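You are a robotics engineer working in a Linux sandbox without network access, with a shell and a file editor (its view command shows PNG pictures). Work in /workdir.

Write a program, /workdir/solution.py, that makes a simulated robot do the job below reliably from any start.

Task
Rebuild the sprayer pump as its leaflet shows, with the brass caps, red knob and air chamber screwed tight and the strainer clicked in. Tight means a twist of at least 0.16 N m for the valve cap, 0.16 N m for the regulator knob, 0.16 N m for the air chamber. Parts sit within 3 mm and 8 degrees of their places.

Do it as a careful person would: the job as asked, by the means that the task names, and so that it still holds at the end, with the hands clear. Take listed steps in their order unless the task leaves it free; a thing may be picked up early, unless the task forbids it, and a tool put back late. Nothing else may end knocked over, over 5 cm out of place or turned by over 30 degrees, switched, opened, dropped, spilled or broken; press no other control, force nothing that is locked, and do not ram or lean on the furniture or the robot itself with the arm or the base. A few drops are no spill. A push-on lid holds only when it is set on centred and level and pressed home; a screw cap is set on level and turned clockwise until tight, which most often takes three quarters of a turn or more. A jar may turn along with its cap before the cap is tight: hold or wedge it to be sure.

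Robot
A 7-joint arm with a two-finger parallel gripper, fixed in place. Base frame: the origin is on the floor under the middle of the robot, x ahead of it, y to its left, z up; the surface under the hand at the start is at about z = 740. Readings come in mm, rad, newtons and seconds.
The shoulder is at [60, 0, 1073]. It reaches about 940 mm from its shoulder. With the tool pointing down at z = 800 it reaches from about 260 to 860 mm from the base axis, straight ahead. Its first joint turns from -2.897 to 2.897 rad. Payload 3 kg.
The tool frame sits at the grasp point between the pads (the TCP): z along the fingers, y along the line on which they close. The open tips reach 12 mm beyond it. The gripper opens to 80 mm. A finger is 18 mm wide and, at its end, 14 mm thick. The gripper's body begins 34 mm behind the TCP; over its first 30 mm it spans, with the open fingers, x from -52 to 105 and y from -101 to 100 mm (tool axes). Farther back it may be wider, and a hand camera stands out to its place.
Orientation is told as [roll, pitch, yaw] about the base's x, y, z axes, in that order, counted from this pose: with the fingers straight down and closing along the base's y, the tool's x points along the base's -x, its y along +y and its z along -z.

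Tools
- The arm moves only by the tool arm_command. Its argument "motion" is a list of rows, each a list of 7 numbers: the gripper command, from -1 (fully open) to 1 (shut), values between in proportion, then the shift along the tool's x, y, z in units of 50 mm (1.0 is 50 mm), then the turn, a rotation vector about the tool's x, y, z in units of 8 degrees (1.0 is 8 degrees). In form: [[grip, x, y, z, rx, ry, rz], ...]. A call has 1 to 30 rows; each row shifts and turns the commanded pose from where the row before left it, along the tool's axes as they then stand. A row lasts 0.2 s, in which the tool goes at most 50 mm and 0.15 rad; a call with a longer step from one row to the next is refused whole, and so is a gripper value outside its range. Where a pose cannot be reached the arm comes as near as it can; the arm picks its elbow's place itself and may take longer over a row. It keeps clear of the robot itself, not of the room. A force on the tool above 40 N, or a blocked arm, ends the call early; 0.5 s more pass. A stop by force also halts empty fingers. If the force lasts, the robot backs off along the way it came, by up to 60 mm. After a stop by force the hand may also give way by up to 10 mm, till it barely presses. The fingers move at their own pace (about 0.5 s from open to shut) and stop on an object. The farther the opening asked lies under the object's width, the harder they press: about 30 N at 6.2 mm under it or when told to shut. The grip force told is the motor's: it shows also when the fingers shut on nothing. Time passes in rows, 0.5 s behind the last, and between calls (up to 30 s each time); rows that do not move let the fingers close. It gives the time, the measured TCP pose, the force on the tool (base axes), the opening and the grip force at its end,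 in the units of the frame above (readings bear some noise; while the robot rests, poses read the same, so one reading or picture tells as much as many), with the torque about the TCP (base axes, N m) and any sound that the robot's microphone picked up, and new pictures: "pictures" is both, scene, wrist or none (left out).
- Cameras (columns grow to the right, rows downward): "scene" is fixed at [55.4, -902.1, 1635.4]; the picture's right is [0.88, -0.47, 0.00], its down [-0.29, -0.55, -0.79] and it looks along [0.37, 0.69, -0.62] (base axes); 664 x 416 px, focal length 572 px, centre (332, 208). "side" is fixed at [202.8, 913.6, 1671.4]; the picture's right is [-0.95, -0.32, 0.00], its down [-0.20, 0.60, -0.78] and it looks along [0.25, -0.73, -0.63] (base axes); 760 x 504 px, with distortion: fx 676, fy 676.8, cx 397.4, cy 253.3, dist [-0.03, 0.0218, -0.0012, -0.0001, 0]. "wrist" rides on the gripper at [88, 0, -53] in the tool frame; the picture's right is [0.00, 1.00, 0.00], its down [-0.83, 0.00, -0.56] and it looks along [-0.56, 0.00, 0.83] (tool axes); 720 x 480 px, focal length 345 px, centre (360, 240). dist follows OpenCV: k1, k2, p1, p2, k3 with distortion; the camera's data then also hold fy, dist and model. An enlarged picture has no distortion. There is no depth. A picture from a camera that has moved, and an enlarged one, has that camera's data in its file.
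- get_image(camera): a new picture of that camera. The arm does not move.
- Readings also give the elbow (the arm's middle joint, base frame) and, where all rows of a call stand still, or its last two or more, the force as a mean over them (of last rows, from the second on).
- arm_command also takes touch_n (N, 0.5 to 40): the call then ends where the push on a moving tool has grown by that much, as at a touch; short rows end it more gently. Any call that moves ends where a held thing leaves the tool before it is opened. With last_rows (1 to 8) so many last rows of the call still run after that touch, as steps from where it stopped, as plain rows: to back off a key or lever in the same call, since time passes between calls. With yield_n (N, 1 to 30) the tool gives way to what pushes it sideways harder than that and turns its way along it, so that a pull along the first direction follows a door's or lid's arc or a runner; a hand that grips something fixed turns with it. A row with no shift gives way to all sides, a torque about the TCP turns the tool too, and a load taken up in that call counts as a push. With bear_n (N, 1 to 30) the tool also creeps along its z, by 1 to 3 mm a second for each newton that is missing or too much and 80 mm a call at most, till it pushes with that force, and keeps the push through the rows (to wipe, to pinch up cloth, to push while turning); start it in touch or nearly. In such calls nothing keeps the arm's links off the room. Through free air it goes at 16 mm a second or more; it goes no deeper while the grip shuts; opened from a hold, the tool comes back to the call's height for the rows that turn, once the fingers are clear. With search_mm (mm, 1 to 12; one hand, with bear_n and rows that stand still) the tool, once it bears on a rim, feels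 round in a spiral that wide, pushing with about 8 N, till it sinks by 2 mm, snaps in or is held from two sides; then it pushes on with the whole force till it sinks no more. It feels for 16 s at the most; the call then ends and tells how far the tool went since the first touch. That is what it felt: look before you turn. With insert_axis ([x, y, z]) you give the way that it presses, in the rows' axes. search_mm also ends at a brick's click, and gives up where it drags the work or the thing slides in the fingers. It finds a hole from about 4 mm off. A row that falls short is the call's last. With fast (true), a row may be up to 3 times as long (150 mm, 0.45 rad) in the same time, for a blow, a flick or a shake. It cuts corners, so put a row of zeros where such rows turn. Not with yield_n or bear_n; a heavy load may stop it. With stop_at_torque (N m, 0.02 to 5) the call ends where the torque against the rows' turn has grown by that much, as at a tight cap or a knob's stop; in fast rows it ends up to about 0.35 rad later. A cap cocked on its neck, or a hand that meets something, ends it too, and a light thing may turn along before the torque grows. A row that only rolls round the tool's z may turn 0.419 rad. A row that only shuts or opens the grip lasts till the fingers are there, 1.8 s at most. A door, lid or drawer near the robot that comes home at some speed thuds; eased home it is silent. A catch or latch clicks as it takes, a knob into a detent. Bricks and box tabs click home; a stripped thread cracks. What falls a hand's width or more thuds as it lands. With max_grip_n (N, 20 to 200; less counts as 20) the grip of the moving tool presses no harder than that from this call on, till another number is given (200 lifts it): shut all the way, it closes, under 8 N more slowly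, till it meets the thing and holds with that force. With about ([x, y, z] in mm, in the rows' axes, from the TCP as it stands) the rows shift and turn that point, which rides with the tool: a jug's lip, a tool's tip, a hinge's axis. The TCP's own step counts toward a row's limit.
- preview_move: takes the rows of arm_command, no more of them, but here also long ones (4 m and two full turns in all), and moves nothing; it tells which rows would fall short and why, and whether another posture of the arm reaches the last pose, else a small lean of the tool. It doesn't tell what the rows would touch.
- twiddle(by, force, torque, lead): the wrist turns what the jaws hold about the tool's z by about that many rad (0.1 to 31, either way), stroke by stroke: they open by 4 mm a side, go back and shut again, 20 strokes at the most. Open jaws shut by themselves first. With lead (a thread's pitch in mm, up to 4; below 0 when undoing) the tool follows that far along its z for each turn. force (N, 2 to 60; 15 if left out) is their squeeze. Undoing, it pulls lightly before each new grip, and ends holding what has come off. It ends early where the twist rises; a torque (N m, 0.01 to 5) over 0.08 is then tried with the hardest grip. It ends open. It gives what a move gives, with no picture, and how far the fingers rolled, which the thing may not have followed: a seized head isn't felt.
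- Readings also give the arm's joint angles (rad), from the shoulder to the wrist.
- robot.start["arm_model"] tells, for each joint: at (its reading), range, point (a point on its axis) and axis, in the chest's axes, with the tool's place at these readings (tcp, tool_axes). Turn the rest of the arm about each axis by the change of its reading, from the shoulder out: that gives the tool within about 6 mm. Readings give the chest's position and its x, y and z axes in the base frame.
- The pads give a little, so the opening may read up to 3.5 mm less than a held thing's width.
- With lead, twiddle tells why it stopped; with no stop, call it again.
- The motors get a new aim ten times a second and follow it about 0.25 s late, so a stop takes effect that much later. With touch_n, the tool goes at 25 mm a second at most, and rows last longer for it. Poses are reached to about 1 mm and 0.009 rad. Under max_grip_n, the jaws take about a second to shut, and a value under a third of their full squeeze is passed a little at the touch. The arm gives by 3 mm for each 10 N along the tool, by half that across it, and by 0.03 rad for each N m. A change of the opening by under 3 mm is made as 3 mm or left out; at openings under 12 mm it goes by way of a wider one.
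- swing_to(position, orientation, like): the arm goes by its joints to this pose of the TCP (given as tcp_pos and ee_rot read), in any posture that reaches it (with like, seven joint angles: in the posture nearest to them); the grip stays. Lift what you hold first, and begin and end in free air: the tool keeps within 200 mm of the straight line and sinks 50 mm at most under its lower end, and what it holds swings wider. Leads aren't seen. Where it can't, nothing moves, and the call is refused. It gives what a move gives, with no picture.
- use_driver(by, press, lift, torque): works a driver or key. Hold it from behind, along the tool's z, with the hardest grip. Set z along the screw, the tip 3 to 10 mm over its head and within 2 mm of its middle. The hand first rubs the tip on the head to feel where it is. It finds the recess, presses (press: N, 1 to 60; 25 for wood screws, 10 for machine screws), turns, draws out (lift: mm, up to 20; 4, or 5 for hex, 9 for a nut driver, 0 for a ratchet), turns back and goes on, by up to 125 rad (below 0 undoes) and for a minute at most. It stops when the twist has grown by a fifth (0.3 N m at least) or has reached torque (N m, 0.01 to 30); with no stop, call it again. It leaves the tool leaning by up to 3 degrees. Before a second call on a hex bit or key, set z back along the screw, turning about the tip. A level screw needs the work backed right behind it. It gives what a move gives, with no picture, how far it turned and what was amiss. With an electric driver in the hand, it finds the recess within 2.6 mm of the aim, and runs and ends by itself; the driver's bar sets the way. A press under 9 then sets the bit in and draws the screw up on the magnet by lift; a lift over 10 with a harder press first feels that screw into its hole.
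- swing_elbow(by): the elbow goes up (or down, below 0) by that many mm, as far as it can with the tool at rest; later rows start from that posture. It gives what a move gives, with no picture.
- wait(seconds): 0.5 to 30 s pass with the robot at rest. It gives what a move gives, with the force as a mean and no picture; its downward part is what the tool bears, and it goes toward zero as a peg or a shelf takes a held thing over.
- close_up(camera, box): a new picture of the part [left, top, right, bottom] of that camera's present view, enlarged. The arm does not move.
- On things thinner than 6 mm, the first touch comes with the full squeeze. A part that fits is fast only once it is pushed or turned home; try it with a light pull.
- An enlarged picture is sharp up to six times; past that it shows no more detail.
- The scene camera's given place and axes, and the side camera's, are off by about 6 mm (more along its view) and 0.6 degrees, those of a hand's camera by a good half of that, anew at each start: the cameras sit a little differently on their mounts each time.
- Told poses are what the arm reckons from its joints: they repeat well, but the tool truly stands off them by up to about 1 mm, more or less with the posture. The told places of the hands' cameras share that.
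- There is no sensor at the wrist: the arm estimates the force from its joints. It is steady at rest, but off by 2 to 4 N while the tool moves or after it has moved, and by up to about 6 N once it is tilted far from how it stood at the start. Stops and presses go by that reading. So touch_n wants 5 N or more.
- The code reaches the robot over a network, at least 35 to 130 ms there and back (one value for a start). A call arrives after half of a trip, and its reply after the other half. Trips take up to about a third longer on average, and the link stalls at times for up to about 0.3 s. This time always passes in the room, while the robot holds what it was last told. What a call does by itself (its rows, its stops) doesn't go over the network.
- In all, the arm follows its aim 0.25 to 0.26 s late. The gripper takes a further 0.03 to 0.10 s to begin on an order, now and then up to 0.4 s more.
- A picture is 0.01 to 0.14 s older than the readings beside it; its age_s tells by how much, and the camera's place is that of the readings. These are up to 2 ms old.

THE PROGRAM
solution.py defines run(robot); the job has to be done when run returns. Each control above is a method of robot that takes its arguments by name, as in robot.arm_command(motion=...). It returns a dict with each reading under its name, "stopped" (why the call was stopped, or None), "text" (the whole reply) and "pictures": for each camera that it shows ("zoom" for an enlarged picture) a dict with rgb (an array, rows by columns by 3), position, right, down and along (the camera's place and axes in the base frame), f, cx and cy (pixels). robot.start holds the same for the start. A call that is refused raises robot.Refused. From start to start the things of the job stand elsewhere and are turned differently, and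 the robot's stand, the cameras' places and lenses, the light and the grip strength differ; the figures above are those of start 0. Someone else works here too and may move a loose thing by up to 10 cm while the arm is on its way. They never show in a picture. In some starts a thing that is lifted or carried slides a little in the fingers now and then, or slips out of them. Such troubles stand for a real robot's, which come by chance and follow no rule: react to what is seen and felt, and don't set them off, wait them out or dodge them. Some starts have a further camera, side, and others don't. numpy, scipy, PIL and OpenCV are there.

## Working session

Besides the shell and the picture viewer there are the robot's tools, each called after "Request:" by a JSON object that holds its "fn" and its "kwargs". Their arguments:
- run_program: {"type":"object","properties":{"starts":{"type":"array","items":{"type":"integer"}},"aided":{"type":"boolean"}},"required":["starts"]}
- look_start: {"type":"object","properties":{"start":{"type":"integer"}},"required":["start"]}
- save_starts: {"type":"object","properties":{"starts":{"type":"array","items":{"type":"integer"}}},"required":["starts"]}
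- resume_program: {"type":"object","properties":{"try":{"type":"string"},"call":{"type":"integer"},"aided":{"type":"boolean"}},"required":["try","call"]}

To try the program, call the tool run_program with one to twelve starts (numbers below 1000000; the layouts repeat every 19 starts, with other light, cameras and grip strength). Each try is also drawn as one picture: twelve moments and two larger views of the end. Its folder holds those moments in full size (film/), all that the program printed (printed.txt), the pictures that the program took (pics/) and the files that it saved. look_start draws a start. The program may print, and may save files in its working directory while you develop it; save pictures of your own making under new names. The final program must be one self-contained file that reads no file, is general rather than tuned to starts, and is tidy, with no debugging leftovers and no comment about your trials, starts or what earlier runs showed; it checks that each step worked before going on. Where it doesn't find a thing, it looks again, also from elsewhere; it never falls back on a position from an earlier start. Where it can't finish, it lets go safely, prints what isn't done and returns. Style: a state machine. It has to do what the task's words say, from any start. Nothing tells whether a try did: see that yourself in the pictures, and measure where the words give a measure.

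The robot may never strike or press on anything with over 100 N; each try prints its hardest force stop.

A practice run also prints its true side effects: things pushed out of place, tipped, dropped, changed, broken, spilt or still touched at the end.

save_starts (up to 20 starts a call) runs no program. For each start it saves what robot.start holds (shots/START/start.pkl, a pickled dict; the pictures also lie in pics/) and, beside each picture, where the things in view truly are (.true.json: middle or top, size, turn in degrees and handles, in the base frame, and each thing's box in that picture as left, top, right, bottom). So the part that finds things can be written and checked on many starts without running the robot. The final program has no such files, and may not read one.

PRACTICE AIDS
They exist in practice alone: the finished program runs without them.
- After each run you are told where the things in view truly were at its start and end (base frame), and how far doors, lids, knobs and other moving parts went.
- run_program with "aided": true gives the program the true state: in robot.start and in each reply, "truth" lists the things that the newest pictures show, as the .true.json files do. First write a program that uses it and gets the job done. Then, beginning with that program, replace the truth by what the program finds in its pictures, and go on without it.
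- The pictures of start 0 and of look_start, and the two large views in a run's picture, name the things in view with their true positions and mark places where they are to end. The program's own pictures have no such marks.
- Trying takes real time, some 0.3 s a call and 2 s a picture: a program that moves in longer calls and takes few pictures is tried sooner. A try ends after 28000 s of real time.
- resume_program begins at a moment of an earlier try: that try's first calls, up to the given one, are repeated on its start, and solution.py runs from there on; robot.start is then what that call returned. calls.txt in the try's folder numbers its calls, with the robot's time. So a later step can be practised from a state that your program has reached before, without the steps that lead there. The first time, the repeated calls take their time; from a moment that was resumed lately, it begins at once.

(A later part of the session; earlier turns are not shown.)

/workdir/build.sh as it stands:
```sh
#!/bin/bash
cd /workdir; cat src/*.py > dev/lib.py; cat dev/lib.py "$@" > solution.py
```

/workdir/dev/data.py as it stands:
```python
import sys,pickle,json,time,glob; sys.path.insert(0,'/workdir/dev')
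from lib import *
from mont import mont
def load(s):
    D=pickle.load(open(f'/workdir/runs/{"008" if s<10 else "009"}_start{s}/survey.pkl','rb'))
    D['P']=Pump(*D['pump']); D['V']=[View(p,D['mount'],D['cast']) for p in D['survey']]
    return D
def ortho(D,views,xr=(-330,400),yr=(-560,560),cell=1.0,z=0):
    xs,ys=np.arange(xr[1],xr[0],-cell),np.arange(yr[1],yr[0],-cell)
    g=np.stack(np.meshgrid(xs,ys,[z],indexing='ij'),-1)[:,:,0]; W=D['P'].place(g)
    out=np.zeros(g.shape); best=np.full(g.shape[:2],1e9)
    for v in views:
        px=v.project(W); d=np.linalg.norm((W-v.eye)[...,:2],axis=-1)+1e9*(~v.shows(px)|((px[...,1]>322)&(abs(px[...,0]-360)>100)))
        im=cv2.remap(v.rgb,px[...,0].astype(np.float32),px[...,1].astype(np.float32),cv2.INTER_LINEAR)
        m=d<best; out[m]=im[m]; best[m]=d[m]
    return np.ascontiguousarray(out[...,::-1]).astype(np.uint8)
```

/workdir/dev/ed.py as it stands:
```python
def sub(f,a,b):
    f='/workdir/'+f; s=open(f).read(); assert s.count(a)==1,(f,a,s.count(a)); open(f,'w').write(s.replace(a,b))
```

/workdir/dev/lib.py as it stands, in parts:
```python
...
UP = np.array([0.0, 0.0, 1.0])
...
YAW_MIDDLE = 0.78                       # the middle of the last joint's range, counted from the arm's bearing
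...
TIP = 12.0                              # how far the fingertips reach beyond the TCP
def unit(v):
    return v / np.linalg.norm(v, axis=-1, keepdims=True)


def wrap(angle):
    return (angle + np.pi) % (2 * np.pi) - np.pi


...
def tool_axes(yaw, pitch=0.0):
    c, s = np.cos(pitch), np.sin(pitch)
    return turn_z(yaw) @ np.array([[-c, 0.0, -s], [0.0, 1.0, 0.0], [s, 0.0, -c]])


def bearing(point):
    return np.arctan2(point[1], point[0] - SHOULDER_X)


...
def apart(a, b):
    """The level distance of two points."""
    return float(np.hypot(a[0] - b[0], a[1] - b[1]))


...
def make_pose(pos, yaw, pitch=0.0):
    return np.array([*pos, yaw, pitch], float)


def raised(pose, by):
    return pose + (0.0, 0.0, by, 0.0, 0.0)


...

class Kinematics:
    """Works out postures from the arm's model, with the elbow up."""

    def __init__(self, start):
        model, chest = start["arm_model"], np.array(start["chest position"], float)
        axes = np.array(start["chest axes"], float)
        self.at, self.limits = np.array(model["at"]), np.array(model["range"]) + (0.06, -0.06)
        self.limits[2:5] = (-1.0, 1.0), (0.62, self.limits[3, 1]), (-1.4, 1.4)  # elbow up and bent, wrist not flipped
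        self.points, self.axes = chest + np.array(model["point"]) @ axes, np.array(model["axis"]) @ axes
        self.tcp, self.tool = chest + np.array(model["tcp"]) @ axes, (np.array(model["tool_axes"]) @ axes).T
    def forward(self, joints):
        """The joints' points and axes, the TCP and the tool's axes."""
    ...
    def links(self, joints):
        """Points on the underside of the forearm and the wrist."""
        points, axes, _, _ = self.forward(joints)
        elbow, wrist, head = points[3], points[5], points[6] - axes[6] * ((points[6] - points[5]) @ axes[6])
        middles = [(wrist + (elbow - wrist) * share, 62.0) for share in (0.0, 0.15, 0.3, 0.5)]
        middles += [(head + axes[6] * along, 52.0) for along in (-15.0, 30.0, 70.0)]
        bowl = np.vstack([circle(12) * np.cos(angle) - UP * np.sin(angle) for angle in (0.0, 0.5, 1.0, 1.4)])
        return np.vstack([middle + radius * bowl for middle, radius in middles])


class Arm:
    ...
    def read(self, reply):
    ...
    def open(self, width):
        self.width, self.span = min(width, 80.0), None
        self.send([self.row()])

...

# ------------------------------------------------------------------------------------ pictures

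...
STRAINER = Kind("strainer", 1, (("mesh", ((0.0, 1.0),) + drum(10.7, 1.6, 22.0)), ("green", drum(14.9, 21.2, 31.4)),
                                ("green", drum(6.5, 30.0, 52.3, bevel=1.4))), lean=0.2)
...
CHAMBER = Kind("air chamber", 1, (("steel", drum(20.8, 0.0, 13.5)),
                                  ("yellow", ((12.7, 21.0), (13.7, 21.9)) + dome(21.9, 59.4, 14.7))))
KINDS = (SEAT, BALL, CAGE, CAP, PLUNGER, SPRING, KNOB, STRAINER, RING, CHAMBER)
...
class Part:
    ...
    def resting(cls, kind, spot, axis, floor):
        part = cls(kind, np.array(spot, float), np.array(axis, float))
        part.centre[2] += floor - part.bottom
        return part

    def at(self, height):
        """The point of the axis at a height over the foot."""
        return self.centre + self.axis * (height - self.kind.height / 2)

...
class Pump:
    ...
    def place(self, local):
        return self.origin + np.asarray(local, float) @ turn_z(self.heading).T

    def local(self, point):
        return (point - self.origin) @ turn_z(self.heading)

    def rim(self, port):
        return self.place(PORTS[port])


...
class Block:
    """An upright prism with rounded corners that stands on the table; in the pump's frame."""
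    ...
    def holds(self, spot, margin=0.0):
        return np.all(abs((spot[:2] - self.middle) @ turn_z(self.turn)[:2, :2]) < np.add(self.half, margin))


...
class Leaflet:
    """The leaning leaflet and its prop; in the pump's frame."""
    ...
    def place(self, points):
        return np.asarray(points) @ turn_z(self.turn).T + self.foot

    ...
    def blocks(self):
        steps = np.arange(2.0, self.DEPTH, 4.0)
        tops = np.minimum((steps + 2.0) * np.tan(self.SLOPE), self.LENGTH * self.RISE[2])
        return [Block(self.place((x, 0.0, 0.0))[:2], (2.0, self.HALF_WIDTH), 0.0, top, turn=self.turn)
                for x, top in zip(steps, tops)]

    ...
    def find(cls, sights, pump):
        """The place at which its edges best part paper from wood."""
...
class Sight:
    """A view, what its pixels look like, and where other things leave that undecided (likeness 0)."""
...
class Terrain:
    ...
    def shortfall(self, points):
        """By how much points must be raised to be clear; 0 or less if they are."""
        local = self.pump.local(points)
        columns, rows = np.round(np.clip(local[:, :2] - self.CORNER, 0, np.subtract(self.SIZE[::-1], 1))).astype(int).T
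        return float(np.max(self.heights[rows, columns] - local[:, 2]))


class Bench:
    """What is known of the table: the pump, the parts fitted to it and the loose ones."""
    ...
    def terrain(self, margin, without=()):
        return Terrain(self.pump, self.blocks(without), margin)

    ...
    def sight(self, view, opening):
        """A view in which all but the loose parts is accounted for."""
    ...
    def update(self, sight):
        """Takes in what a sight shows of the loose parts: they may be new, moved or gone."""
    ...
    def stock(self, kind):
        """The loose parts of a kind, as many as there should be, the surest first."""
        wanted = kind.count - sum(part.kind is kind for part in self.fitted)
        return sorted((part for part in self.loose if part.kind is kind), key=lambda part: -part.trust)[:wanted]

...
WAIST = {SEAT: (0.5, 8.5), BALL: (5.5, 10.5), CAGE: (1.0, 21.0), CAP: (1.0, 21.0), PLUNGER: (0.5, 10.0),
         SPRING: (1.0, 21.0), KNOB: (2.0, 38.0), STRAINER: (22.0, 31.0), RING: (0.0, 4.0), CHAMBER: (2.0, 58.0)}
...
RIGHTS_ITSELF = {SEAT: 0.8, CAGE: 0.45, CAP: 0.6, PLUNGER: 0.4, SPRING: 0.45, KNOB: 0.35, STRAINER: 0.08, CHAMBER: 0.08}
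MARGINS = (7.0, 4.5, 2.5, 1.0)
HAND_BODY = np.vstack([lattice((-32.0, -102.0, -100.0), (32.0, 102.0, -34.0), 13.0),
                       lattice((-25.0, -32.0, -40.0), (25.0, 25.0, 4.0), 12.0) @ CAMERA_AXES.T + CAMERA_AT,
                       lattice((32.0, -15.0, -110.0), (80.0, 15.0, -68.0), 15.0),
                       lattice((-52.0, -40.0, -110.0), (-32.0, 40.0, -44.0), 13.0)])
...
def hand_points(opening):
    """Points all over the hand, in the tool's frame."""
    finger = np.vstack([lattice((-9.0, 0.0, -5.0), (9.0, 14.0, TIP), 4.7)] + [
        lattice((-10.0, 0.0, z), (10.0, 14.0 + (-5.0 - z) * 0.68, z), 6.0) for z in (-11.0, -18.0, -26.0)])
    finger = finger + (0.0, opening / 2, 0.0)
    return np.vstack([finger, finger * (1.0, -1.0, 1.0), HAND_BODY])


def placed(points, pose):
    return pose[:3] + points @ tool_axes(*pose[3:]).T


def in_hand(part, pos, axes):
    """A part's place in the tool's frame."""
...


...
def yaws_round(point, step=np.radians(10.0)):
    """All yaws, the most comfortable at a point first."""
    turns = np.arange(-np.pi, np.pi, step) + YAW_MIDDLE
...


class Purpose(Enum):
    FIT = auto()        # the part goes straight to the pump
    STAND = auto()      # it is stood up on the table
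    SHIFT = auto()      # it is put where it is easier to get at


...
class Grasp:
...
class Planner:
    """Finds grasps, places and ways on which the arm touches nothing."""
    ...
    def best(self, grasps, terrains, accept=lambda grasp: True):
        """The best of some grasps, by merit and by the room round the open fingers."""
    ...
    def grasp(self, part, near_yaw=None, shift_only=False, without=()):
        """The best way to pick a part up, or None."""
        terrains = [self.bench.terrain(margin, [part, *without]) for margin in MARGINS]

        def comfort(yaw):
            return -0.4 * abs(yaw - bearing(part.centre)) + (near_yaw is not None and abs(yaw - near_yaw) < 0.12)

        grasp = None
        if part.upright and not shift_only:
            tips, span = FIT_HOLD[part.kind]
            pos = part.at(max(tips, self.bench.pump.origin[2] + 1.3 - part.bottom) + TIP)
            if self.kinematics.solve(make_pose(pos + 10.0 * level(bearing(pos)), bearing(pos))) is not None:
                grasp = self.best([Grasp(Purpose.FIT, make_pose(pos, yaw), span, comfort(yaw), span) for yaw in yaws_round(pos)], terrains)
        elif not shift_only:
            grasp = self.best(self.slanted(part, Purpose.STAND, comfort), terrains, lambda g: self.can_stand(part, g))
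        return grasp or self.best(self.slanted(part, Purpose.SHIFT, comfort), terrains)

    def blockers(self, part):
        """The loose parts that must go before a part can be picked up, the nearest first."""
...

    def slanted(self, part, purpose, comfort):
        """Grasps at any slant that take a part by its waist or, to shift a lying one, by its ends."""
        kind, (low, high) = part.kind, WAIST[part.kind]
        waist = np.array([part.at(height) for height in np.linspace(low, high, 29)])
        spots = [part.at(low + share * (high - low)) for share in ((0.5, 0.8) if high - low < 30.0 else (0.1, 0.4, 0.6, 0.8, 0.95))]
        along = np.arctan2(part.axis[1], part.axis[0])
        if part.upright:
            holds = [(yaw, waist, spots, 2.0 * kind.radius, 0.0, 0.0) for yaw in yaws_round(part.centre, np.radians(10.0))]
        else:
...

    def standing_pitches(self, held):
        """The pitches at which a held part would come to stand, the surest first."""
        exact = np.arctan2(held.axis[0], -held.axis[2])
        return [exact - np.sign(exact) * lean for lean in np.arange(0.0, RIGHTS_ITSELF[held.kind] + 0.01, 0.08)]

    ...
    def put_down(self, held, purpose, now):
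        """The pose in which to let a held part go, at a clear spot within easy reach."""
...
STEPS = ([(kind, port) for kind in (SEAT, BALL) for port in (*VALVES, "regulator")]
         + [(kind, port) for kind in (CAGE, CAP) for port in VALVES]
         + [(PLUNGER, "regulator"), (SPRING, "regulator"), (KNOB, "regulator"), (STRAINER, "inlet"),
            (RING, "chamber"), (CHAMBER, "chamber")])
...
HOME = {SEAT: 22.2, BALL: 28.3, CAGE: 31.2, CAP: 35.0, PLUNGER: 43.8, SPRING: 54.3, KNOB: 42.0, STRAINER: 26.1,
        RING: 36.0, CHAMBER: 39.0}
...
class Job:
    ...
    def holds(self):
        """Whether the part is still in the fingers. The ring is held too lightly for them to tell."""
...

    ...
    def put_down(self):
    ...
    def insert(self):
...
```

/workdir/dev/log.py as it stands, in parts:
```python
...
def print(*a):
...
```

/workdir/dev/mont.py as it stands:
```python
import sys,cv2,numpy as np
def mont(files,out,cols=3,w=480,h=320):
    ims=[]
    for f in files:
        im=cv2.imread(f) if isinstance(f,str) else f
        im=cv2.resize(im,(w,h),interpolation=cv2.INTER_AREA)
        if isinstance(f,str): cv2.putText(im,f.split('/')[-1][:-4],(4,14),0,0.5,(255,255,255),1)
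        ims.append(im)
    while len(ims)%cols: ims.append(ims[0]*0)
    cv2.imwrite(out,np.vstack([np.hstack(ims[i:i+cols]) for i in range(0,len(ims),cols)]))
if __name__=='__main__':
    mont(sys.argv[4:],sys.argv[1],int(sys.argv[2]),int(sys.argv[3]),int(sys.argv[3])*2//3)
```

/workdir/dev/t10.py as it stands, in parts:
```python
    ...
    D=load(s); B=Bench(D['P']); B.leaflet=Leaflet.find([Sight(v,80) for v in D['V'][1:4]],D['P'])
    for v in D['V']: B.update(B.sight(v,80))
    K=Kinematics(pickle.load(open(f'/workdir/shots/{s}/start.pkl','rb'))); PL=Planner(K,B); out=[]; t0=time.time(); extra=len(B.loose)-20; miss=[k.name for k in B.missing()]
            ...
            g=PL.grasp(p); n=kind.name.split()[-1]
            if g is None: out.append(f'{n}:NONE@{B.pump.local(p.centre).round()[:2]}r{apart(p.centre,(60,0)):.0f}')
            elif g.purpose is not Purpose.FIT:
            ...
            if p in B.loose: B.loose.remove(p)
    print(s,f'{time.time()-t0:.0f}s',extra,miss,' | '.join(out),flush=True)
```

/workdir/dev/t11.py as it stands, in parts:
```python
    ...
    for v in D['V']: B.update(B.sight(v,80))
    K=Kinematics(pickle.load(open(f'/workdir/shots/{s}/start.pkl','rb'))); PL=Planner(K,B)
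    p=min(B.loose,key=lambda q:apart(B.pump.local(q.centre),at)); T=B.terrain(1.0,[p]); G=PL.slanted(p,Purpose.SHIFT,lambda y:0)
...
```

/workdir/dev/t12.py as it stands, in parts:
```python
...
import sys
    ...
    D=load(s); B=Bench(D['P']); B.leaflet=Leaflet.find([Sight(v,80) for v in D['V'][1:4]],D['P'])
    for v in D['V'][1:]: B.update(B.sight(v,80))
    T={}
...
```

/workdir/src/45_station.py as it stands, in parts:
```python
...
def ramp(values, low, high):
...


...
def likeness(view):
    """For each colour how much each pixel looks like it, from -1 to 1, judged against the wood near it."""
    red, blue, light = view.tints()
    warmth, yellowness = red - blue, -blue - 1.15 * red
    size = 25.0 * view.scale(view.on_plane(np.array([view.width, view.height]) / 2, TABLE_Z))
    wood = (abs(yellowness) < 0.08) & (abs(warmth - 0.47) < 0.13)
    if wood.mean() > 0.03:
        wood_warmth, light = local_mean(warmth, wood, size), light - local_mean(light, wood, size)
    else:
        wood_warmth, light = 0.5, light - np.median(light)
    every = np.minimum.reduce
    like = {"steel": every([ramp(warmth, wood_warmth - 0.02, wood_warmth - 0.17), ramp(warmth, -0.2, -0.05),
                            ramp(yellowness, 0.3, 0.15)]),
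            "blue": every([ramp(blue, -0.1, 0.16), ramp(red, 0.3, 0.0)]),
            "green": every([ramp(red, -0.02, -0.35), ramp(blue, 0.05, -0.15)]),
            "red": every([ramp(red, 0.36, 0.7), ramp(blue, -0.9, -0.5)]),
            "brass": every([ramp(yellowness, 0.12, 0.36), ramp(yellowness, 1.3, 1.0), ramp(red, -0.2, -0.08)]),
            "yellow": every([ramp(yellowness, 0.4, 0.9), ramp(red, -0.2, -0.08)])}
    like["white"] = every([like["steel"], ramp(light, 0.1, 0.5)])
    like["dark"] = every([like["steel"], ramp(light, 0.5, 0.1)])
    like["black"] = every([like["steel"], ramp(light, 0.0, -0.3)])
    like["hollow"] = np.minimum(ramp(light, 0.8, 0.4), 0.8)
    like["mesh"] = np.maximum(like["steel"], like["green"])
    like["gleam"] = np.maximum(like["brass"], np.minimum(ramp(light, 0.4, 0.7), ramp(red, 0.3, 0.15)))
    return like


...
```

View /tmp/m.png

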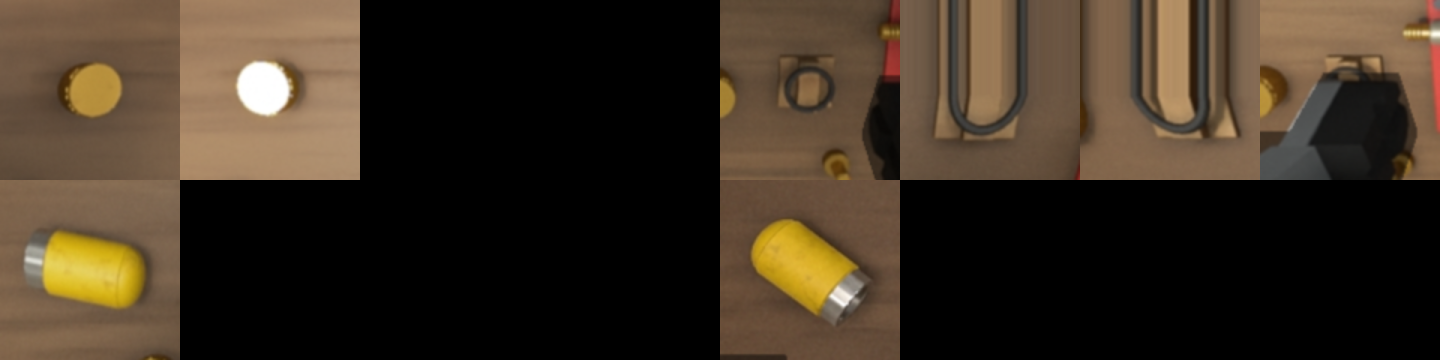

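```bash
cd /workdir && python3 - <<'E'
import sys; sys.path.insert(0,'dev')
from ed import sub
sub('src/45_station.py','''    like["gleam"] = np.maximum(like["brass"], np.minimum(ramp(light, 0.4, 0.7), ramp(red, 0.3, 0.15)))''',
'''    like["gleam"] = np.maximum.reduce([like["brass"], every([ramp(light, 0.4, 0.7), ramp(red, 0.3, 0.15)]),
                                       ramp(view.rgb[..., 1], 215.0, 245.0)])''')
sub('dev/t12.py',"for v in D['V'][1:]:","for v in D['V']:")
E
./build.sh dev/log.py; cd dev; (python3 t10.py 0 1 2 3 4 5 6 7 8 9 > /tmp/a.txt &  python3 t10.py 10 11 12 13 14 15 16 17 18 > /tmp/b.txt; wait); cat /tmp/a.txt /tmp/b.txt | cut -c1-420
```

```text
0 7s 0 [] seat:SH r778 -1.1/-0.1>-1.3/-0.10/h15 | chamber:SH r536 1.4/0.0>1.9/0.00/h29
1 2s 1 [] cage:SH r813 -1.0/-0.3>-1.0/-0.30/h18
2 2s 0 [] cap:SH r852 -2.4/0.6>-2.4/0.60/h17
3 8s 0 [] ball:SH r775 1.5/0.4>1.5/0.40/h16 | cage:SH r842 -0.3/-0.3>-0.3/-0.30/h16 | cap:NONE@[ 195. -248.]r856 | chamber:SH r740 -1.2/0.0>-0.6/0.00/h31
4 4s 0 [] cap:SH r819 0.1/-0.1>0.1/-0.10/h21 | chamber:SH r882 2.7/0.7>2.2/0.70/h26
5 3s 0 [] cage:SH r807 -1.0/-0.1>-1.0/-0.10/h20 | spring:SH r884 3.0/0.7>2.5/0.70/h17 | chamber:SH r893 3.2/0.8>3.6/0.80/h27
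6 4s 0 [] ball:SH r739 0.1/0.1>0.1/0.10/h17 | ball:NONE@[158.  51.]r763
7 6s 0 [] seat:SH r790 0.1/0.0>-0.3/0.00/h14 | ball:SH r830 0.1/-0.2>0.1/-0.20/h16 | ball:SH r858 -2.4/0.7>-2.4/0.70/h17 | ball:SH r810 0.4/-0.1>0.4/-0.10/h15 | cage:SH r790 0.1/0.0>0.1/0.00/h14 | cap:SH r876 2.9/0.6>2.9/0.60/h17 | spring:SH r804 0.1/-0.1>-0.3/-0.10/h15
8 3s 0 [] spring:SH r841 2.5/0.8>2.5/0.80/h17 | knob:SH r808 0.1/-0.1>0.1/-0.10/h25
9 2s 0 [] cap:SH r814 -0.1/-0.1>-0.3/-0.10/h15
10 4s 0 [] seat:SH r819 -0.1/-0.2>-0.3/-0.20/h17 | knob:SH r828 2.5/0.3>2.5/0.30/h38 | chamber:SH r817 0.4/-0.2>0.4/-0.20/h24
11 4s 0 [] seat:SH r856 -2.4/0.7>-1.7/0.70/h16 | ball:SH r616 -0.3/-0.1>-0.3/-0.10/h16 | cap:SH r847 -2.4/0.5>-2.4/0.50/h16
12 4s 0 [] cap:SH r871 -2.4/0.9>-2.0/0.90/h22 | knob:SH r874 2.7/0.6>2.5/0.60/h25
13 7s 0 [] ball:SH r808 0.6/-0.1>1.1/-0.10/h15 | knob:SH r811 0.1/-0.1>-0.3/-0.10/h15 | chamber:SH r768 1.2/0.0>0.8/0.00/h23
14 5s 0 [] seat:SH r849 2.5/0.5>2.5/0.50/h17 | ball:SH r806 0.3/-0.1>0.1/-0.10/h17 | cage:SH r823 -0.4/-0.2>-0.6/-0.20/h16 | chamber:SH r700 -0.2/0.0>-0.3/0.00/h23
15 4s 0 [] ball:NONE@[157.  12.]r763 | chamber:SH r721 0.1/0.0>0.1/0.00/h23
16 5s 0 [] cap:SH r835 0.3/-0.2>0.4/-0.20/h21 | strainer:SH r699 -0.6/0.0>-1.0/0.00/h27
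17 8s 0 [] ball:SH r848 -2.4/0.5>-2.0/0.50/h17 | cage:SH r722 0.3/0.1>1.8/0.10/h21 | cage:SH r694 -0.1/0.0>0.1/0.00/h21 | cap:SH r808 0.1/-0.1>0.4/-0.10/h15 | strainer:SH r718 -0.2/0.0>0.1/0.00/h17
18 3s 0 [] cage:SH r837 2.5/0.3>2.5/0.30/h15 | cage:SH r794 0.1/0.0>-0.3/0.00/h13
```

```bash
cd /workdir && tail -32 runs/017_start5/log.txt | cut -c1-210; grep -n "!!" runs/017_start3/log.txt | cut -c1-120 | head -5; cat > /tmp/s8.py <<'E'
import sys; sys.path.insert(0,'/workdir/dev')
from data import *
for s in range(19):
    D=load(s); B=Bench(D['P']); B.leaflet=Leaflet.find([Sight(v,80) for v in D['V'][1:4]],D['P'])
    for v in D['V']: B.update(B.sight(v,80))
    pickle.dump((B,pickle.load(open(f'/workdir/shots/{s}/start.pkl','rb'))|{'pictures':None}),open(f'/workdir/dev/bench{s}.pkl','wb'))
    for p in B.stock(CHAMBER)+B.stock(STRAINER):
        r=apart(p.centre,(60,0))
        if r>770: print(s,p.kind.name,round(r),B.pump.local(p.centre).round(),'axis-bearing',round(wrap(np.arctan2(p.axis[1],p.axis[0])-bearing(p.centre)),2))
E
python3 /tmp/s8.py
```

```text
  #901 arm_command None {'the forearm leant on something,up to 14 N': ''}
  #902 arm_command None {'the forearm leant on something,up to 23 N': ''}
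  #903 arm_command None {'the forearm leant on something,up to 23 N': ''}
  #904 arm_command None {'the forearm leant on something,up to 33 N': '','hardest press of base,trunk or arm so far': '33 N'}
  #905 arm_command stopped in row 2: the arm was blocked (forearm on something outside); the commanded pose is now the measured o {'the forearm leant on something,up to 43 N': '','hardest press of base,trunk or
!! 905 pick: stopped in row 2: the arm was blocked (forearm on something outside); the commanded pose is now the measured one
  #906 arm_command None {'the forearm leant on something,up to 5 N': '','hardest press of base,trunk or arm so far': '43 N'}
  #907 arm_command None {'the forearm leant on something,up to 6 N': '','hardest press of base,trunk or arm so far': '43 N'}
  #908 swing_to None {'hardest press of base,trunk or arm so far': '43 N'}
  #909 arm_command None {'hardest press of base,trunk or arm so far': '43 N'}
  #910 arm_command None {'hardest press of base,trunk or arm so far': '43 N'}
  #913 arm_command None {'hardest press of base,trunk or arm so far': '43 N'}
  #914 arm_command None {'hardest press of base,trunk or arm so far': '43 N'}
1673s #915 chamber pre SHIFT at[800.0,-475.0,762.0] m0.82 y3.1 p0.7 fit[-0.2,-0.1] 0.83 sh1.00 co0.84 truthNone
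  #916 arm_command None {'hardest press of base,trunk or arm so far': '43 N'}
  #917 arm_command None {'hardest press of base,trunk or arm so far': '43 N'}
  #918 arm_command None {'hardest press of base,trunk or arm so far': '43 N'}
!! 918 pick: the fingers hold no air chamber
  #919 arm_command None {'hardest press of base,trunk or arm so far': '43 N'}
  #920 arm_command None {'hardest press of base,trunk or arm so far': '43 N'}
  #921 swing_to None {'hardest press of base,trunk or arm so far': '43 N'}
  #922 arm_command None {'hardest press of base,trunk or arm so far': '43 N'}
  #923 arm_command None {'hardest press of base,trunk or arm so far': '43 N'}
!! 925 no air chamber seems within reach
  #926 arm_command None {'hardest press of base,trunk or arm so far': '43 N'}
!! 928 no air chamber seems within reach
  #929 arm_command None {'hardest press of base,trunk or arm so far': '43 N'}
!! 931 no air chamber seems within reach
  #932 arm_command None {'hardest press of base,trunk or arm so far': '43 N'}
  #933 arm_command None {'hardest press of base,trunk or arm so far': '43 N'}
!! 933 not done: the air chamber at the chamber port
END 1
69:!! 490 no valve cap seems within reach
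70:!! 495 no valve cap seems within reach
71:!! 499 no valve cap seems within reach
72:!! 502 no valve cap seems within reach
73:!! 505 no valve cap seems within reach
4 air chamber 882 [  83. -326.   22.] axis-bearing 1.16
5 air chamber 893 [  88. -354.   22.] axis-bearing -1.5
7 strainer 822 [  95. -226.   15.] axis-bearing 3.07
10 air chamber 817 [ 168. -308.   22.] axis-bearing 3.11
11 air chamber 820 [ 113. -189.   22.] axis-bearing -2.64
18 air chamber 845 [ 117. -333.   22.] axis-bearing -3.04
```

```bash
cd /workdir && sed -n '/^89[6-9] \|^90[0-5] \|^91[4-8] /p' runs/017_start5/trace.txt | cut -c1-220; ls runs/017_start5/pics | tail -24 | tr '\n' ' '; ls runs/017_start5/film; python3 dev/mont.py /tmp/m.png 2 660 runs/017_start5/pics/000_scene.png runs/017_start5/pics/915_zoom.png runs/017_start4/pics/000_scene.png $(ls runs/017_start5/film/* | tail -1)
```

```text
897 1652.0 arm_command [] [799.6,-474.8,820.8] [-0.002,0.696,2.522] o80.0 g0.1 F[-0.5,-0.7,0.7] T[-0.13,0.02,0.12] j[-0.54,1.25,-0.05,0.99,0.0,0.21,-3.06]
898 1653.5 arm_command [] [799.6,-475.0,802.5] [-0.002,0.696,2.522] o80.0 g0.0 F[0.4,-0.5,1.2] T[-0.11,0.36,0.13] j[-0.54,1.3,-0.05,0.94,-0.0,0.21,-3.06]
900 1655.9 arm_command ['touch_n'] [799.6,-475.1,767.5] [-0.004,0.696,2.52] o80.0 g0.0 F[0.1,-1.3,-0.1] T[0.1,0.15,0.37] j[-0.55,1.42,-0.05,0.82,-0.01,0.22,-3.05]
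901 1656.9 arm_command [] [799.8,-475.3,767.9] [-0.004,0.7,2.52] o80.0 g0.0 F[0.0,-1.2,0.0] T[0.07,0.15,0.38] j[-0.55,1.42,-0.05,0.81,-0.01,0.22,-3.05]
902 1657.9 arm_command [] [800.1,-475.9,768.5] [-0.003,0.703,2.521] o80.0 g0.1 F[-0.2,-1.1,-0.3] T[0.04,0.14,0.43] j[-0.55,1.43,-0.05,0.8,-0.01,0.22,-3.05]
903 1658.9 arm_command [] [800.5,-476.3,769.3] [-0.007,0.707,2.515] o80.0 g0.0 F[-0.5,-1.0,-0.4] T[-0.01,0.15,0.41] j[-0.55,1.42,-0.05,0.8,-0.01,0.21,-3.04]
904 1660.0 arm_command [] [800.5,-476.3,770.1] [-0.007,0.712,2.513] o80.0 g0.1 F[-0.9,-0.8,-0.8] T[-0.01,0.06,0.36] j[-0.55,1.43,-0.05,0.8,-0.01,0.21,-3.04]
905 1661.2 arm_command [] [802.0,-477.8,771.7] [-0.01,0.721,2.51] o80.0 g0.1 F[0.7,0.3,-0.5] T[-0.09,0.24,0.13] j[-0.55,1.43,-0.05,0.8,-0.02,0.2,-3.04]
914 1673.0 arm_command [] [799.6,-474.9,802.0] [0.0,0.7,2.524] o80.0 g0.1 F[0.4,-0.5,-0.3] T[0.13,0.32,0.36] j[-0.56,1.3,-0.02,0.94,-0.09,0.2,-3.01]
916 1675.3 arm_command ['touch_n'] [799.9,-474.7,767.6] [0.0,0.7,2.524] o80.0 g0.0 F[0.9,-0.9,0.9] T[0.0,0.35,0.28] j[-0.57,1.42,-0.02,0.82,-0.09,0.21,-3.0]
917 1676.3 arm_command [] [799.8,-474.8,765.9] [0.0,0.7,2.524] o80.0 g0.1 F[1.0,-0.8,0.7] T[0.0,0.28,0.26] j[-0.57,1.42,-0.02,0.81,-0.09,0.21,-3.0]
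918 1677.5 arm_command [] [799.6,-474.8,765.7] [0.0,0.7,2.524] o67.0 g0.0 F[1.1,-0.9,0.3] T[0.0,0.29,0.28] j[-0.57,1.42,-0.02,0.81,-0.09,0.21,-3.0]
953_wrist.json 953_wrist.png 954_zoom.json 954_zoom.png 957_zoom.json 957_zoom.png 969_wrist.json 969_wrist.png 970_zoom.json 970_zoom.png 973_zoom.json 973_zoom.png 983_wrist.json 983_wrist.png 984_zoom.json 984_zoom.png 986_wrist.json 986_wrist.png 987_zoom.json 987_zoom.png 989_wrist.json 989_wrist.png 990_zoom.json 990_zoom.png 00_0s.png
01_42s.png
02_103s.png
03_152s.png
04_211s.png
05_303s.png
06_482s.png
07_732s.png
08_1004s.png
09_1226s.png
10_1510s.png
11_1695s.png
```

View /tmp/m.png

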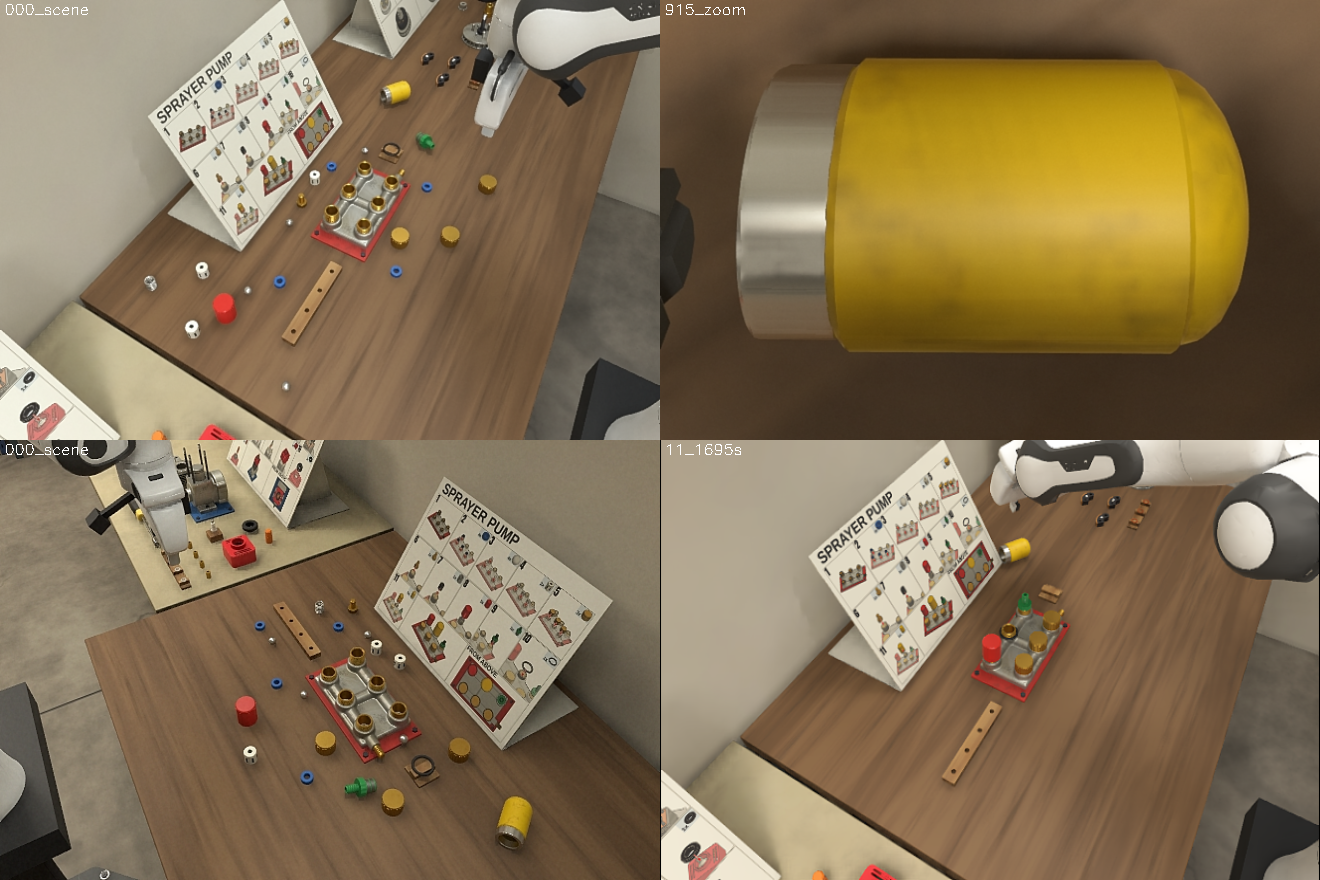

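```bash
cd /workdir && grep -n "" runs/017_start5/calls.txt | sed -n '896,906p' | cut -c1-120; cat > solution.py <<'E'
import numpy as np
def run(robot):
    print({k:v for k,v in robot.start.items() if k in('tcp_pos','elbow','joint angles')}, [k for k in robot.start if 'forearm' in k])
    for cam in ('scene','side','wrist'):
        try: robot.get_image(camera=cam)
        except robot.Refused as e: print(cam,e)
E
```

```text
896:896 1649.4 s close_up
897:897 1652.0 s arm_command
898:898 1653.5 s arm_command
899:899 1653.5 s close_up
900:900 1655.9 s arm_command
901:901 1656.9 s arm_command
902:902 1657.9 s arm_command
903:903 1658.9 s arm_command
904:904 1660.0 s arm_command
905:905 1661.2 s arm_command
906:906 1662.0 s arm_command
```

Request:
{"fn": "resume_program", "kwargs": {"try": "017_start5", "call": 904}}

```text
start 5: the program ran to its end; ended at 1660 s after 3 calls; force stops 0; side effects: pump strainer is still touched; picture: runs/019_start5/film.png
truly, at the start (base frame, mm): valve seat middle [780.0, -282.0, 744.0], turned -59.0 degrees; valve ball middle [763.0, 67.0, 748.0], turned 72.0 degrees; valve seat middle [723.0, 21.0, 744.0], turned 82.0 degrees; valve ball middle [606.0, 179.0, 748.0], turned 167.0 degrees; valve seat middle [568.0, -332.0, 744.0], turned 83.0 degrees; valve ball middle [779.0, -102.0, 748.0], turned -4.0 degrees; valve seat middle [539.0, -108.0, 744.0], turned -130.0 degrees; valve ball middle [735.0, -360.0, 748.0], turned -168.0 degrees; valve cage middle [803.0, 179.0, 751.0], turned -177.0 degrees; valve cage middle [793.0, -230.0, 751.0], turned 64.0 degrees; valve cage middle [863.0, 76.0, 751.0], turned 132.0 degrees; regulator plunger middle [785.0, -161.0, 754.0], turned 134.0 degrees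; regulator spring middle [931.0, 146.0, 751.0], turned 134.0 degrees; sealing ring middle [680.0, -385.0, 757.0], turned -90.0 degrees; valve cap middle [455.0, -397.0, 751.0], turned -150.0 degrees; valve cap middle [477.0, -230.0, 751.0], turned 87.0 degrees
truly, at the end (base frame, mm): sealing ring middle [698.0, -209.0, 777.0], turned -56.0 degrees; valve cap middle [630.0, -210.0, 786.0], turned -145.0 degrees; valve cap middle [630.0, -274.0, 786.0], turned 81.0 degrees; valve cap middle [630.0, -146.0, 786.0], turned -6.0 degrees; regulator knob middle [698.0, -138.0, 802.0], turned -150.0 degrees; air chamber middle [800.0, -475.0, 762.0], turned 145.0 degrees; inlet strainer middle [698.0, -282.0, 792.0], turned -85.0 degrees; clutch shoe middle [675.0, -690.0, 746.0], turned -45.0 degrees; clutch shoe middle [745.0, -755.0, 746.0], turned -45.0 degrees; sprayer pump leaflet middle [924.0, -210.0, 873.0], turned -90.0 degrees; clutch shoe middle [675.0, -775.0, 746.0], turned -45.0 degrees
{'tcp_pos': [800.6, -476.5, 770.1], 'joint angles': [-0.548, 1.428, -0.051, 0.796, -0.012, 0.208, -3.042], 'elbow': [334.9, -173.1, 1035.9]} ['the forearm leant on something, up to 33 N']
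```

```bash
cd /workdir && ls runs/019_start5/pics | tail -8; python3 - <<'E'
import cv2,glob,numpy as np
fs=sorted(glob.glob('/workdir/runs/019_start5/pics/*s*.png')); fs=[f for f in fs if 'scene' in f or 'side' in f][-2:]; print(fs)
ims=[cv2.imread(f) for f in fs]; ims=[cv2.resize(i,(760,int(760*i.shape[0]/i.shape[1]))) for i in ims]; h=max(i.shape[0] for i in ims)
cv2.imwrite('/tmp/m.png',np.hstack([np.vstack([i,np.zeros((h-i.shape[0],760,3),np.uint8)]) for i in ims]))
E
python3 -c "import mujoco" 2>&1 | tail -1
```

```text
964_scene.json
964_scene.png
965_side.json
965_side.png
966_wrist.json
966_wrist.png
['/workdir/runs/019_start5/pics/964_scene.png', '/workdir/runs/019_start5/pics/965_side.png']
```

View /tmp/m.png

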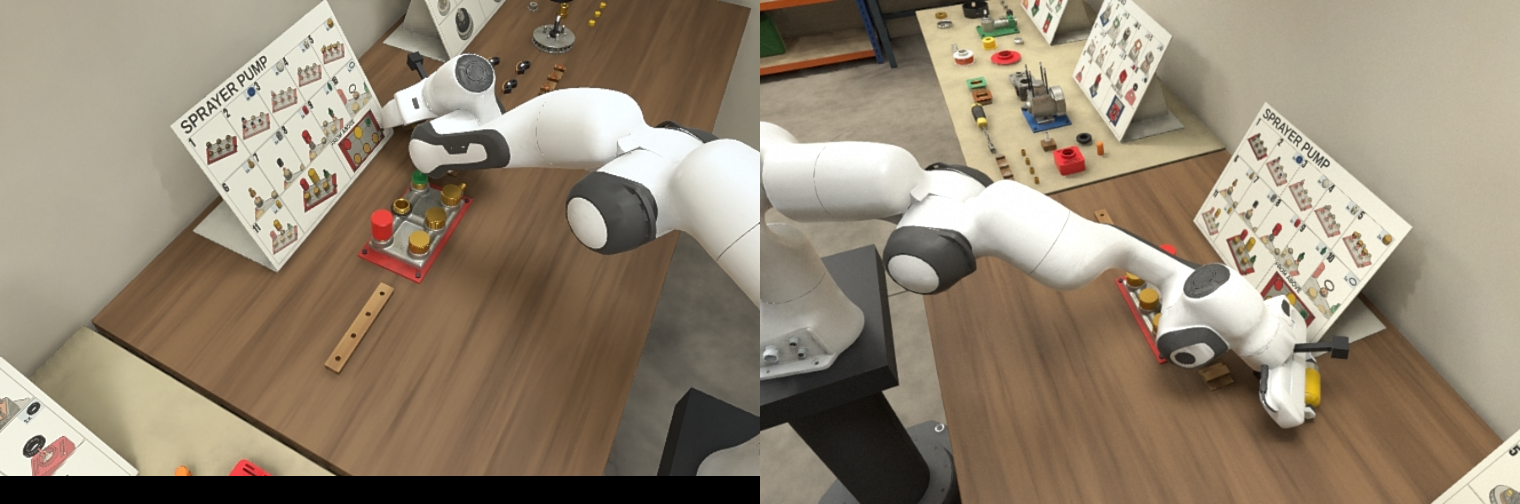

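```bash
cd /workdir && cat > /tmp/s9.py <<'E'
import sys,pickle; sys.path.insert(0,'/workdir/dev')
from lib import *
K=Kinematics(pickle.load(open('/workdir/shots/5/start.pkl','rb')))
for j in ([-0.548,1.428,-0.051,0.796,-0.012,0.208,-3.042],[-0.57,1.42,-0.02,0.81,-0.09,0.21,-3.0]):
    P,A,t,_=K.forward(np.array(j)); W=P[5]; print(t.round(),W.round(),A[5].round(2),P[3].round(),P[4].round())
    d=np.array([698,-282,818.4])-W; f=unit(P[3]-W); a=d@A[5]; print('along j6',a.round(),'radial',np.linalg.norm(d-a*A[5]).round(),'toward elbow',(d@f).round())
E
python3 /tmp/s9.py
```

```text
[ 801. -477.  769.] [ 632. -367.  869.] [ 0.52  0.85 -0.06] [ 335. -173. 1036.] [ 632. -367.  869.]
along j6 110.0 radial 46.0 toward elbow -29.0
[ 798. -479.  768.] [ 628. -372.  869.] [ 0.49  0.87 -0.09] [ 333. -177. 1039.] [ 628. -372.  869.]
along j6 117.0 radial 43.0 toward elbow -30.0
```

```bash
cd /workdir && python3 - <<'E'
import sys; sys.path.insert(0,'dev')
from ed import sub
sub('src/20_arm.py','''        middles = [(wrist + (elbow - wrist) * share, 62.0) for share in (0.0, 0.15, 0.3, 0.5)]
''','''        middles = [(wrist + (elbow - wrist) * share + axes[5] * aside, 60.0) for share, aside in FOREARM]
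''')
sub('src/20_arm.py','''class Kinematics:
''','''# Balls that fill the forearm: the share of the way from wrist to elbow, and how far they stand out to its left.
FOREARM = ((0.0, -12.0), (0.0, 35.0), (0.0, 75.0), (0.15, 0.0), (0.15, 65.0), (0.3, 50.0), (0.45, 20.0), (0.6, 0.0), (0.8, 0.0))


class Kinematics:
''')
sub('src/45_station.py','''        steps = np.arange(2.0, self.DEPTH, 4.0)
        tops = np.minimum((steps + 2.0) * np.tan(self.SLOPE), self.LENGTH * self.RISE[2])
        return [Block(self.place((x, 0.0, 0.0))[:2], (2.0, self.HALF_WIDTH), 0.0, top, turn=self.turn)
                for x, top in zip(steps, tops)]''','''        steps = np.r_[np.arange(0.0, 40.0, 1.0), np.arange(40.0, self.DEPTH + 1.0, 4.0)]
        return [Block(self.place(((near + far) / 2, 0.0, 0.0))[:2], ((far - near) / 2, self.HALF_WIDTH), 0.0,
                      min(far * np.tan(self.SLOPE), self.LENGTH * self.RISE[2]), turn=self.turn)
                for near, far in zip(steps, steps[1:])]''')
s=open('src/60_plan.py').read()
a=s.index('    def slanted('); b=s.index('    def standing_pitches')
s=s[:a]+'''    def holds(self, part, purpose):
        """Ways to have a part between the pads, each with the yaw that it takes.

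        Gives the yaw, a line of which the pads must cover a piece, the points to aim at, the part's width,
        the further opening that it needs, and a cost.
        """
        kind, (low, high) = part.kind, WAIST[part.kind]
        waist, width = np.array([part.at(height) for height in np.linspace(low, high, 29)]), 2.0 * kind.radius
        shares = (0.5, 0.8) if high - low < 30.0 else (0.1, 0.4, 0.6, 0.8, 0.95)
        spots = [part.at(low + share * (high - low)) for share in shares]
        if not part.lying:
            return [(yaw, waist, spots, width, 0.0, 0.0) for yaw in yaws_round(part.centre)]
        along = np.arctan2(part.axis[1], part.axis[0])
        return [(along + turn + skew, waist, spots, width,
                 width * (1.0 / np.cos(skew) - 1.0) + 18.0 * np.tan(abs(skew)), 5.0 * abs(skew))
                for turn in (0.0, np.pi) for skew in ((0.0, -0.2, 0.2, -0.4, 0.4) if purpose is Purpose.SHIFT else (0.0,))]

    def slanted(self, part, purpose, comfort):
        """Grasps at any slant that take a part by its waist."""
        floor, points, grasps = part.bottom, part.points(), []
        for yaw, line, spots, span, slack, cost in self.holds(part, purpose):
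            yaw, length = yaw_at(part.centre, yaw), np.linalg.norm(line[-1] - line[0])
            for pitch, spot, (across, depth) in product(PITCHES, spots, PAD_SPOTS):
                axes = tool_axes(yaw, pitch)
                pos = spot - axes @ (across if pitch >= 0 else -across, 0.0, depth)
                pos[2] = max(pos[2], floor + 2.0 + TIP * np.cos(pitch) + 9.0 * abs(np.sin(pitch)))
                x, _, z = ((line - pos) @ axes).T
                covered = np.mean((abs(x) < 8.5) & (z > -5.0) & (z < TIP - 1.0)) * length
                if covered >= 3.5 and np.min((points - pos) @ axes[:, 2]) > -30.0:
                    merit = comfort(yaw) - cost + 0.3 * min(covered, 12.0) - 0.06 * depth - 0.05 * apart(spot, part.centre)
                    merit -= max(2.0 * pitch, -6.0 * pitch) * (purpose is Purpose.SHIFT)
                    grasps.append(Grasp(purpose, make_pose(pos, yaw, pitch), span, merit, span + slack))
        return grasps

    def endwise(self, part, comfort):
        """Grasps that take a lying part by its ends. The pads sit off its axis, to bear on a hollow foot's wall."""
        yaws = [yaw_at(part.centre, np.arctan2(part.axis[1], part.axis[0]) + turn) for turn in (-np.pi / 2, np.pi / 2)]
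        return [Grasp(Purpose.SHIFT, make_pose(part.centre - tool_axes(yaw, pitch) @ (-4.0, 0.0, 8.0), yaw, pitch),
                      part.kind.height, comfort(yaw) - 4.0 - 2.0 * abs(pitch), part.kind.height)
                for yaw, pitch in product(yaws, PITCHES) if part.lying]

'''+s[b:]
s=s.replace('''        return grasp or self.best(self.slanted(part, Purpose.SHIFT, comfort), terrains)''','''        return grasp or self.best(self.slanted(part, Purpose.SHIFT, comfort) + self.endwise(part, comfort), terrains)''')
s=s.replace('''MARGINS = (7.0, 4.5, 2.5, 1.0)
''','''MARGINS = (7.0, 4.5, 2.5, 1.0)
PITCHES = np.arange(-5, 12) * 0.1
PAD_SPOTS = ((0.0, 1.0), (0.0, 7.0), (-5.0, 8.5), (3.0, 9.5))       # where a part may sit on the pads: across, along
''')
s=s.replace('''class Purpose(Enum):''','''def yaw_at(point, yaw):
    """The same yaw, counted so that the last joint gets to it at a point."""
    middle = bearing(point) + YAW_MIDDLE
    return middle + wrap(yaw - middle)


class Purpose(Enum):''')
open('src/60_plan.py','w').write(s)
E
./build.sh dev/log.py
cat > dev/t13.py <<'E'
import sys,pickle,time; sys.path.insert(0,'/workdir/dev')
from lib import *
import lib
class U(pickle.Unpickler):
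    pass
def load(s):
    B0,start=pickle.load(open(f'/workdir/dev/bench{s}.pkl','rb')); K={k.name:k for k in KINDS}
    B=Bench(B0.pump); B.leaflet=B0.leaflet; B.loose=[replace(p,kind=K[p.kind.name]) for p in B0.loose]; B.loose=[p for k in KINDS for p in B.stock(k)]
    return B,Kinematics(start)
def show(B,PL,p,g):
    n=p.kind.name.split()[-1]
    if g is None: return f'{n}:NONE@{B.pump.local(p.centre).round()[:2]}r{apart(p.centre,(60,0)):.0f}'
    m=max([m for m in MARGINS if B.terrain(m,[p]).shortfall(placed(hand_points(round(g.opening)),g.pose))<=0]+[0])
    return f'{n}:{g.purpose.name[:2]}{"E" if g.span==p.kind.height and p.lying else ""} r{apart(p.centre,(60,0)):.0f} {g.pose[3]-bearing(p.centre):.1f}/{g.pose[4]:.1f} m{m}'
if __name__=='__main__':
  for s in map(int,sys.argv[1:]):
    B,K=load(s); PL=Planner(K,B); out=[]; t0=time.time(); done=[]
    for kind,port in STEPS:
        opts=[(PL.grasp(p),p) for p in B.stock(kind)]; ok=[o for o in opts if o[0]]
        if not ok:
            g,p=opts[0]; bl=PL.blockers(p); out.append(show(B,PL,p,g)+' bl '+str([show(B,PL,b,PL.grasp(b,shift_only=True)) for b in bl]))
        else:
            g,p=max(ok,key=lambda o:(o[0].purpose is Purpose.FIT,o[0].merit)); t=show(B,PL,p,g)
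            if g.purpose is not Purpose.FIT:
                B.loose.remove(p); held=in_hand(p,g.pose[:3],tool_axes(*g.pose[3:]))
                try: PL.put_down(held,g.purpose,raised(g.pose,20))
                except Trouble: t+=' NOROOM'
            if 'NOROOM' in t or t.endswith('m1.0') or 'E r' in t or g.pose[4]>0.75 and g.purpose is Purpose.SHIFT: out.append(t)
        if p in B.loose: B.loose.remove(p)
        B.fitted.append(Part.resting(kind,B.pump.rim(port),UP,B.pump.origin[2]+HOME[kind]))
    print(s,f'{time.time()-t0:.0f}s',' | '.join(out),flush=True)
E
cd dev; (python3 t13.py 0 1 2 3 4 5 6 7 8 9 > /tmp/a.txt 2>&1 &  python3 t13.py 10 11 12 13 14 15 16 17 18 > /tmp/b.txt 2>&1; wait); cat /tmp/a.txt /tmp/b.txt | cut -c1-300
```

```text
0 9s seat:FI r690 0.1/0.0 m1.0 | ring:FI r682 -0.3/0.0 m1.0
1 5s ring:FI r683 -0.3/0.0 m1.0
2 4s ring:FI r661 2.7/0.0 m1.0
3 12s seat:FI r686 -0.1/0.0 m1.0 | ball:FI r775 -0.6/0.0 m1.0 | cap:NONE@[ 195. -248.]r856 bl [] | ring:FI r664 0.8/0.0 m1.0
4 5s ball:FI r728 1.5/0.0 m1.0 | ring:NONE@[  20. -172.]r750 bl [] | chamber:SHE r882 2.7/0.7 m7.0
5 5s ring:FI r730 -0.1/0.0 m1.0 | chamber:SHE r893 3.2/0.8 m7.0
6 12s ball:NONE@[158.  51.]r763 bl ['spring:SH r719 0.1/0.0 m7.0'] | ring:FI r647 -0.4/0.0 m1.0
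7 13s ring:FI r729 0.8/0.0 m1.0
8 5s ring:NONE@[  15. -174.]r664 bl []
9 5s strainer:ST r540 -1.0/-0.1 m1.0
10 6s seat:FI r686 -0.1/0.0 m1.0
11 13s ball:SH r616 -0.3/0.0 m1.0 | ring:NONE@[  16. -174.]r729 bl []
12 5s cap:SH r871 -2.4/0.9 m7.0 | spring:FI r641 1.3/0.0 m1.0 | ring:FI r626 0.6/0.0 m1.0
13 9s ring:NONE@[  16. -175.]r677 bl []
14 9s ring:NONE@[  15. -174.]r635 bl []
15 9s ball:NONE@[157.  12.]r763 bl ['chamber:SHE r721 0.1/0.0 m7.0'] | ring:FI r663 0.8/0.0 m1.0 | chamber:SHE r721 0.1/0.1 m7.0
16 5s ball:FI r688 -2.0/0.0 m1.0 | ring:FI r663 0.8/0.0 m1.0
17 12s ring:FI r647 -0.4/0.0 m1.0
18 6s 
```

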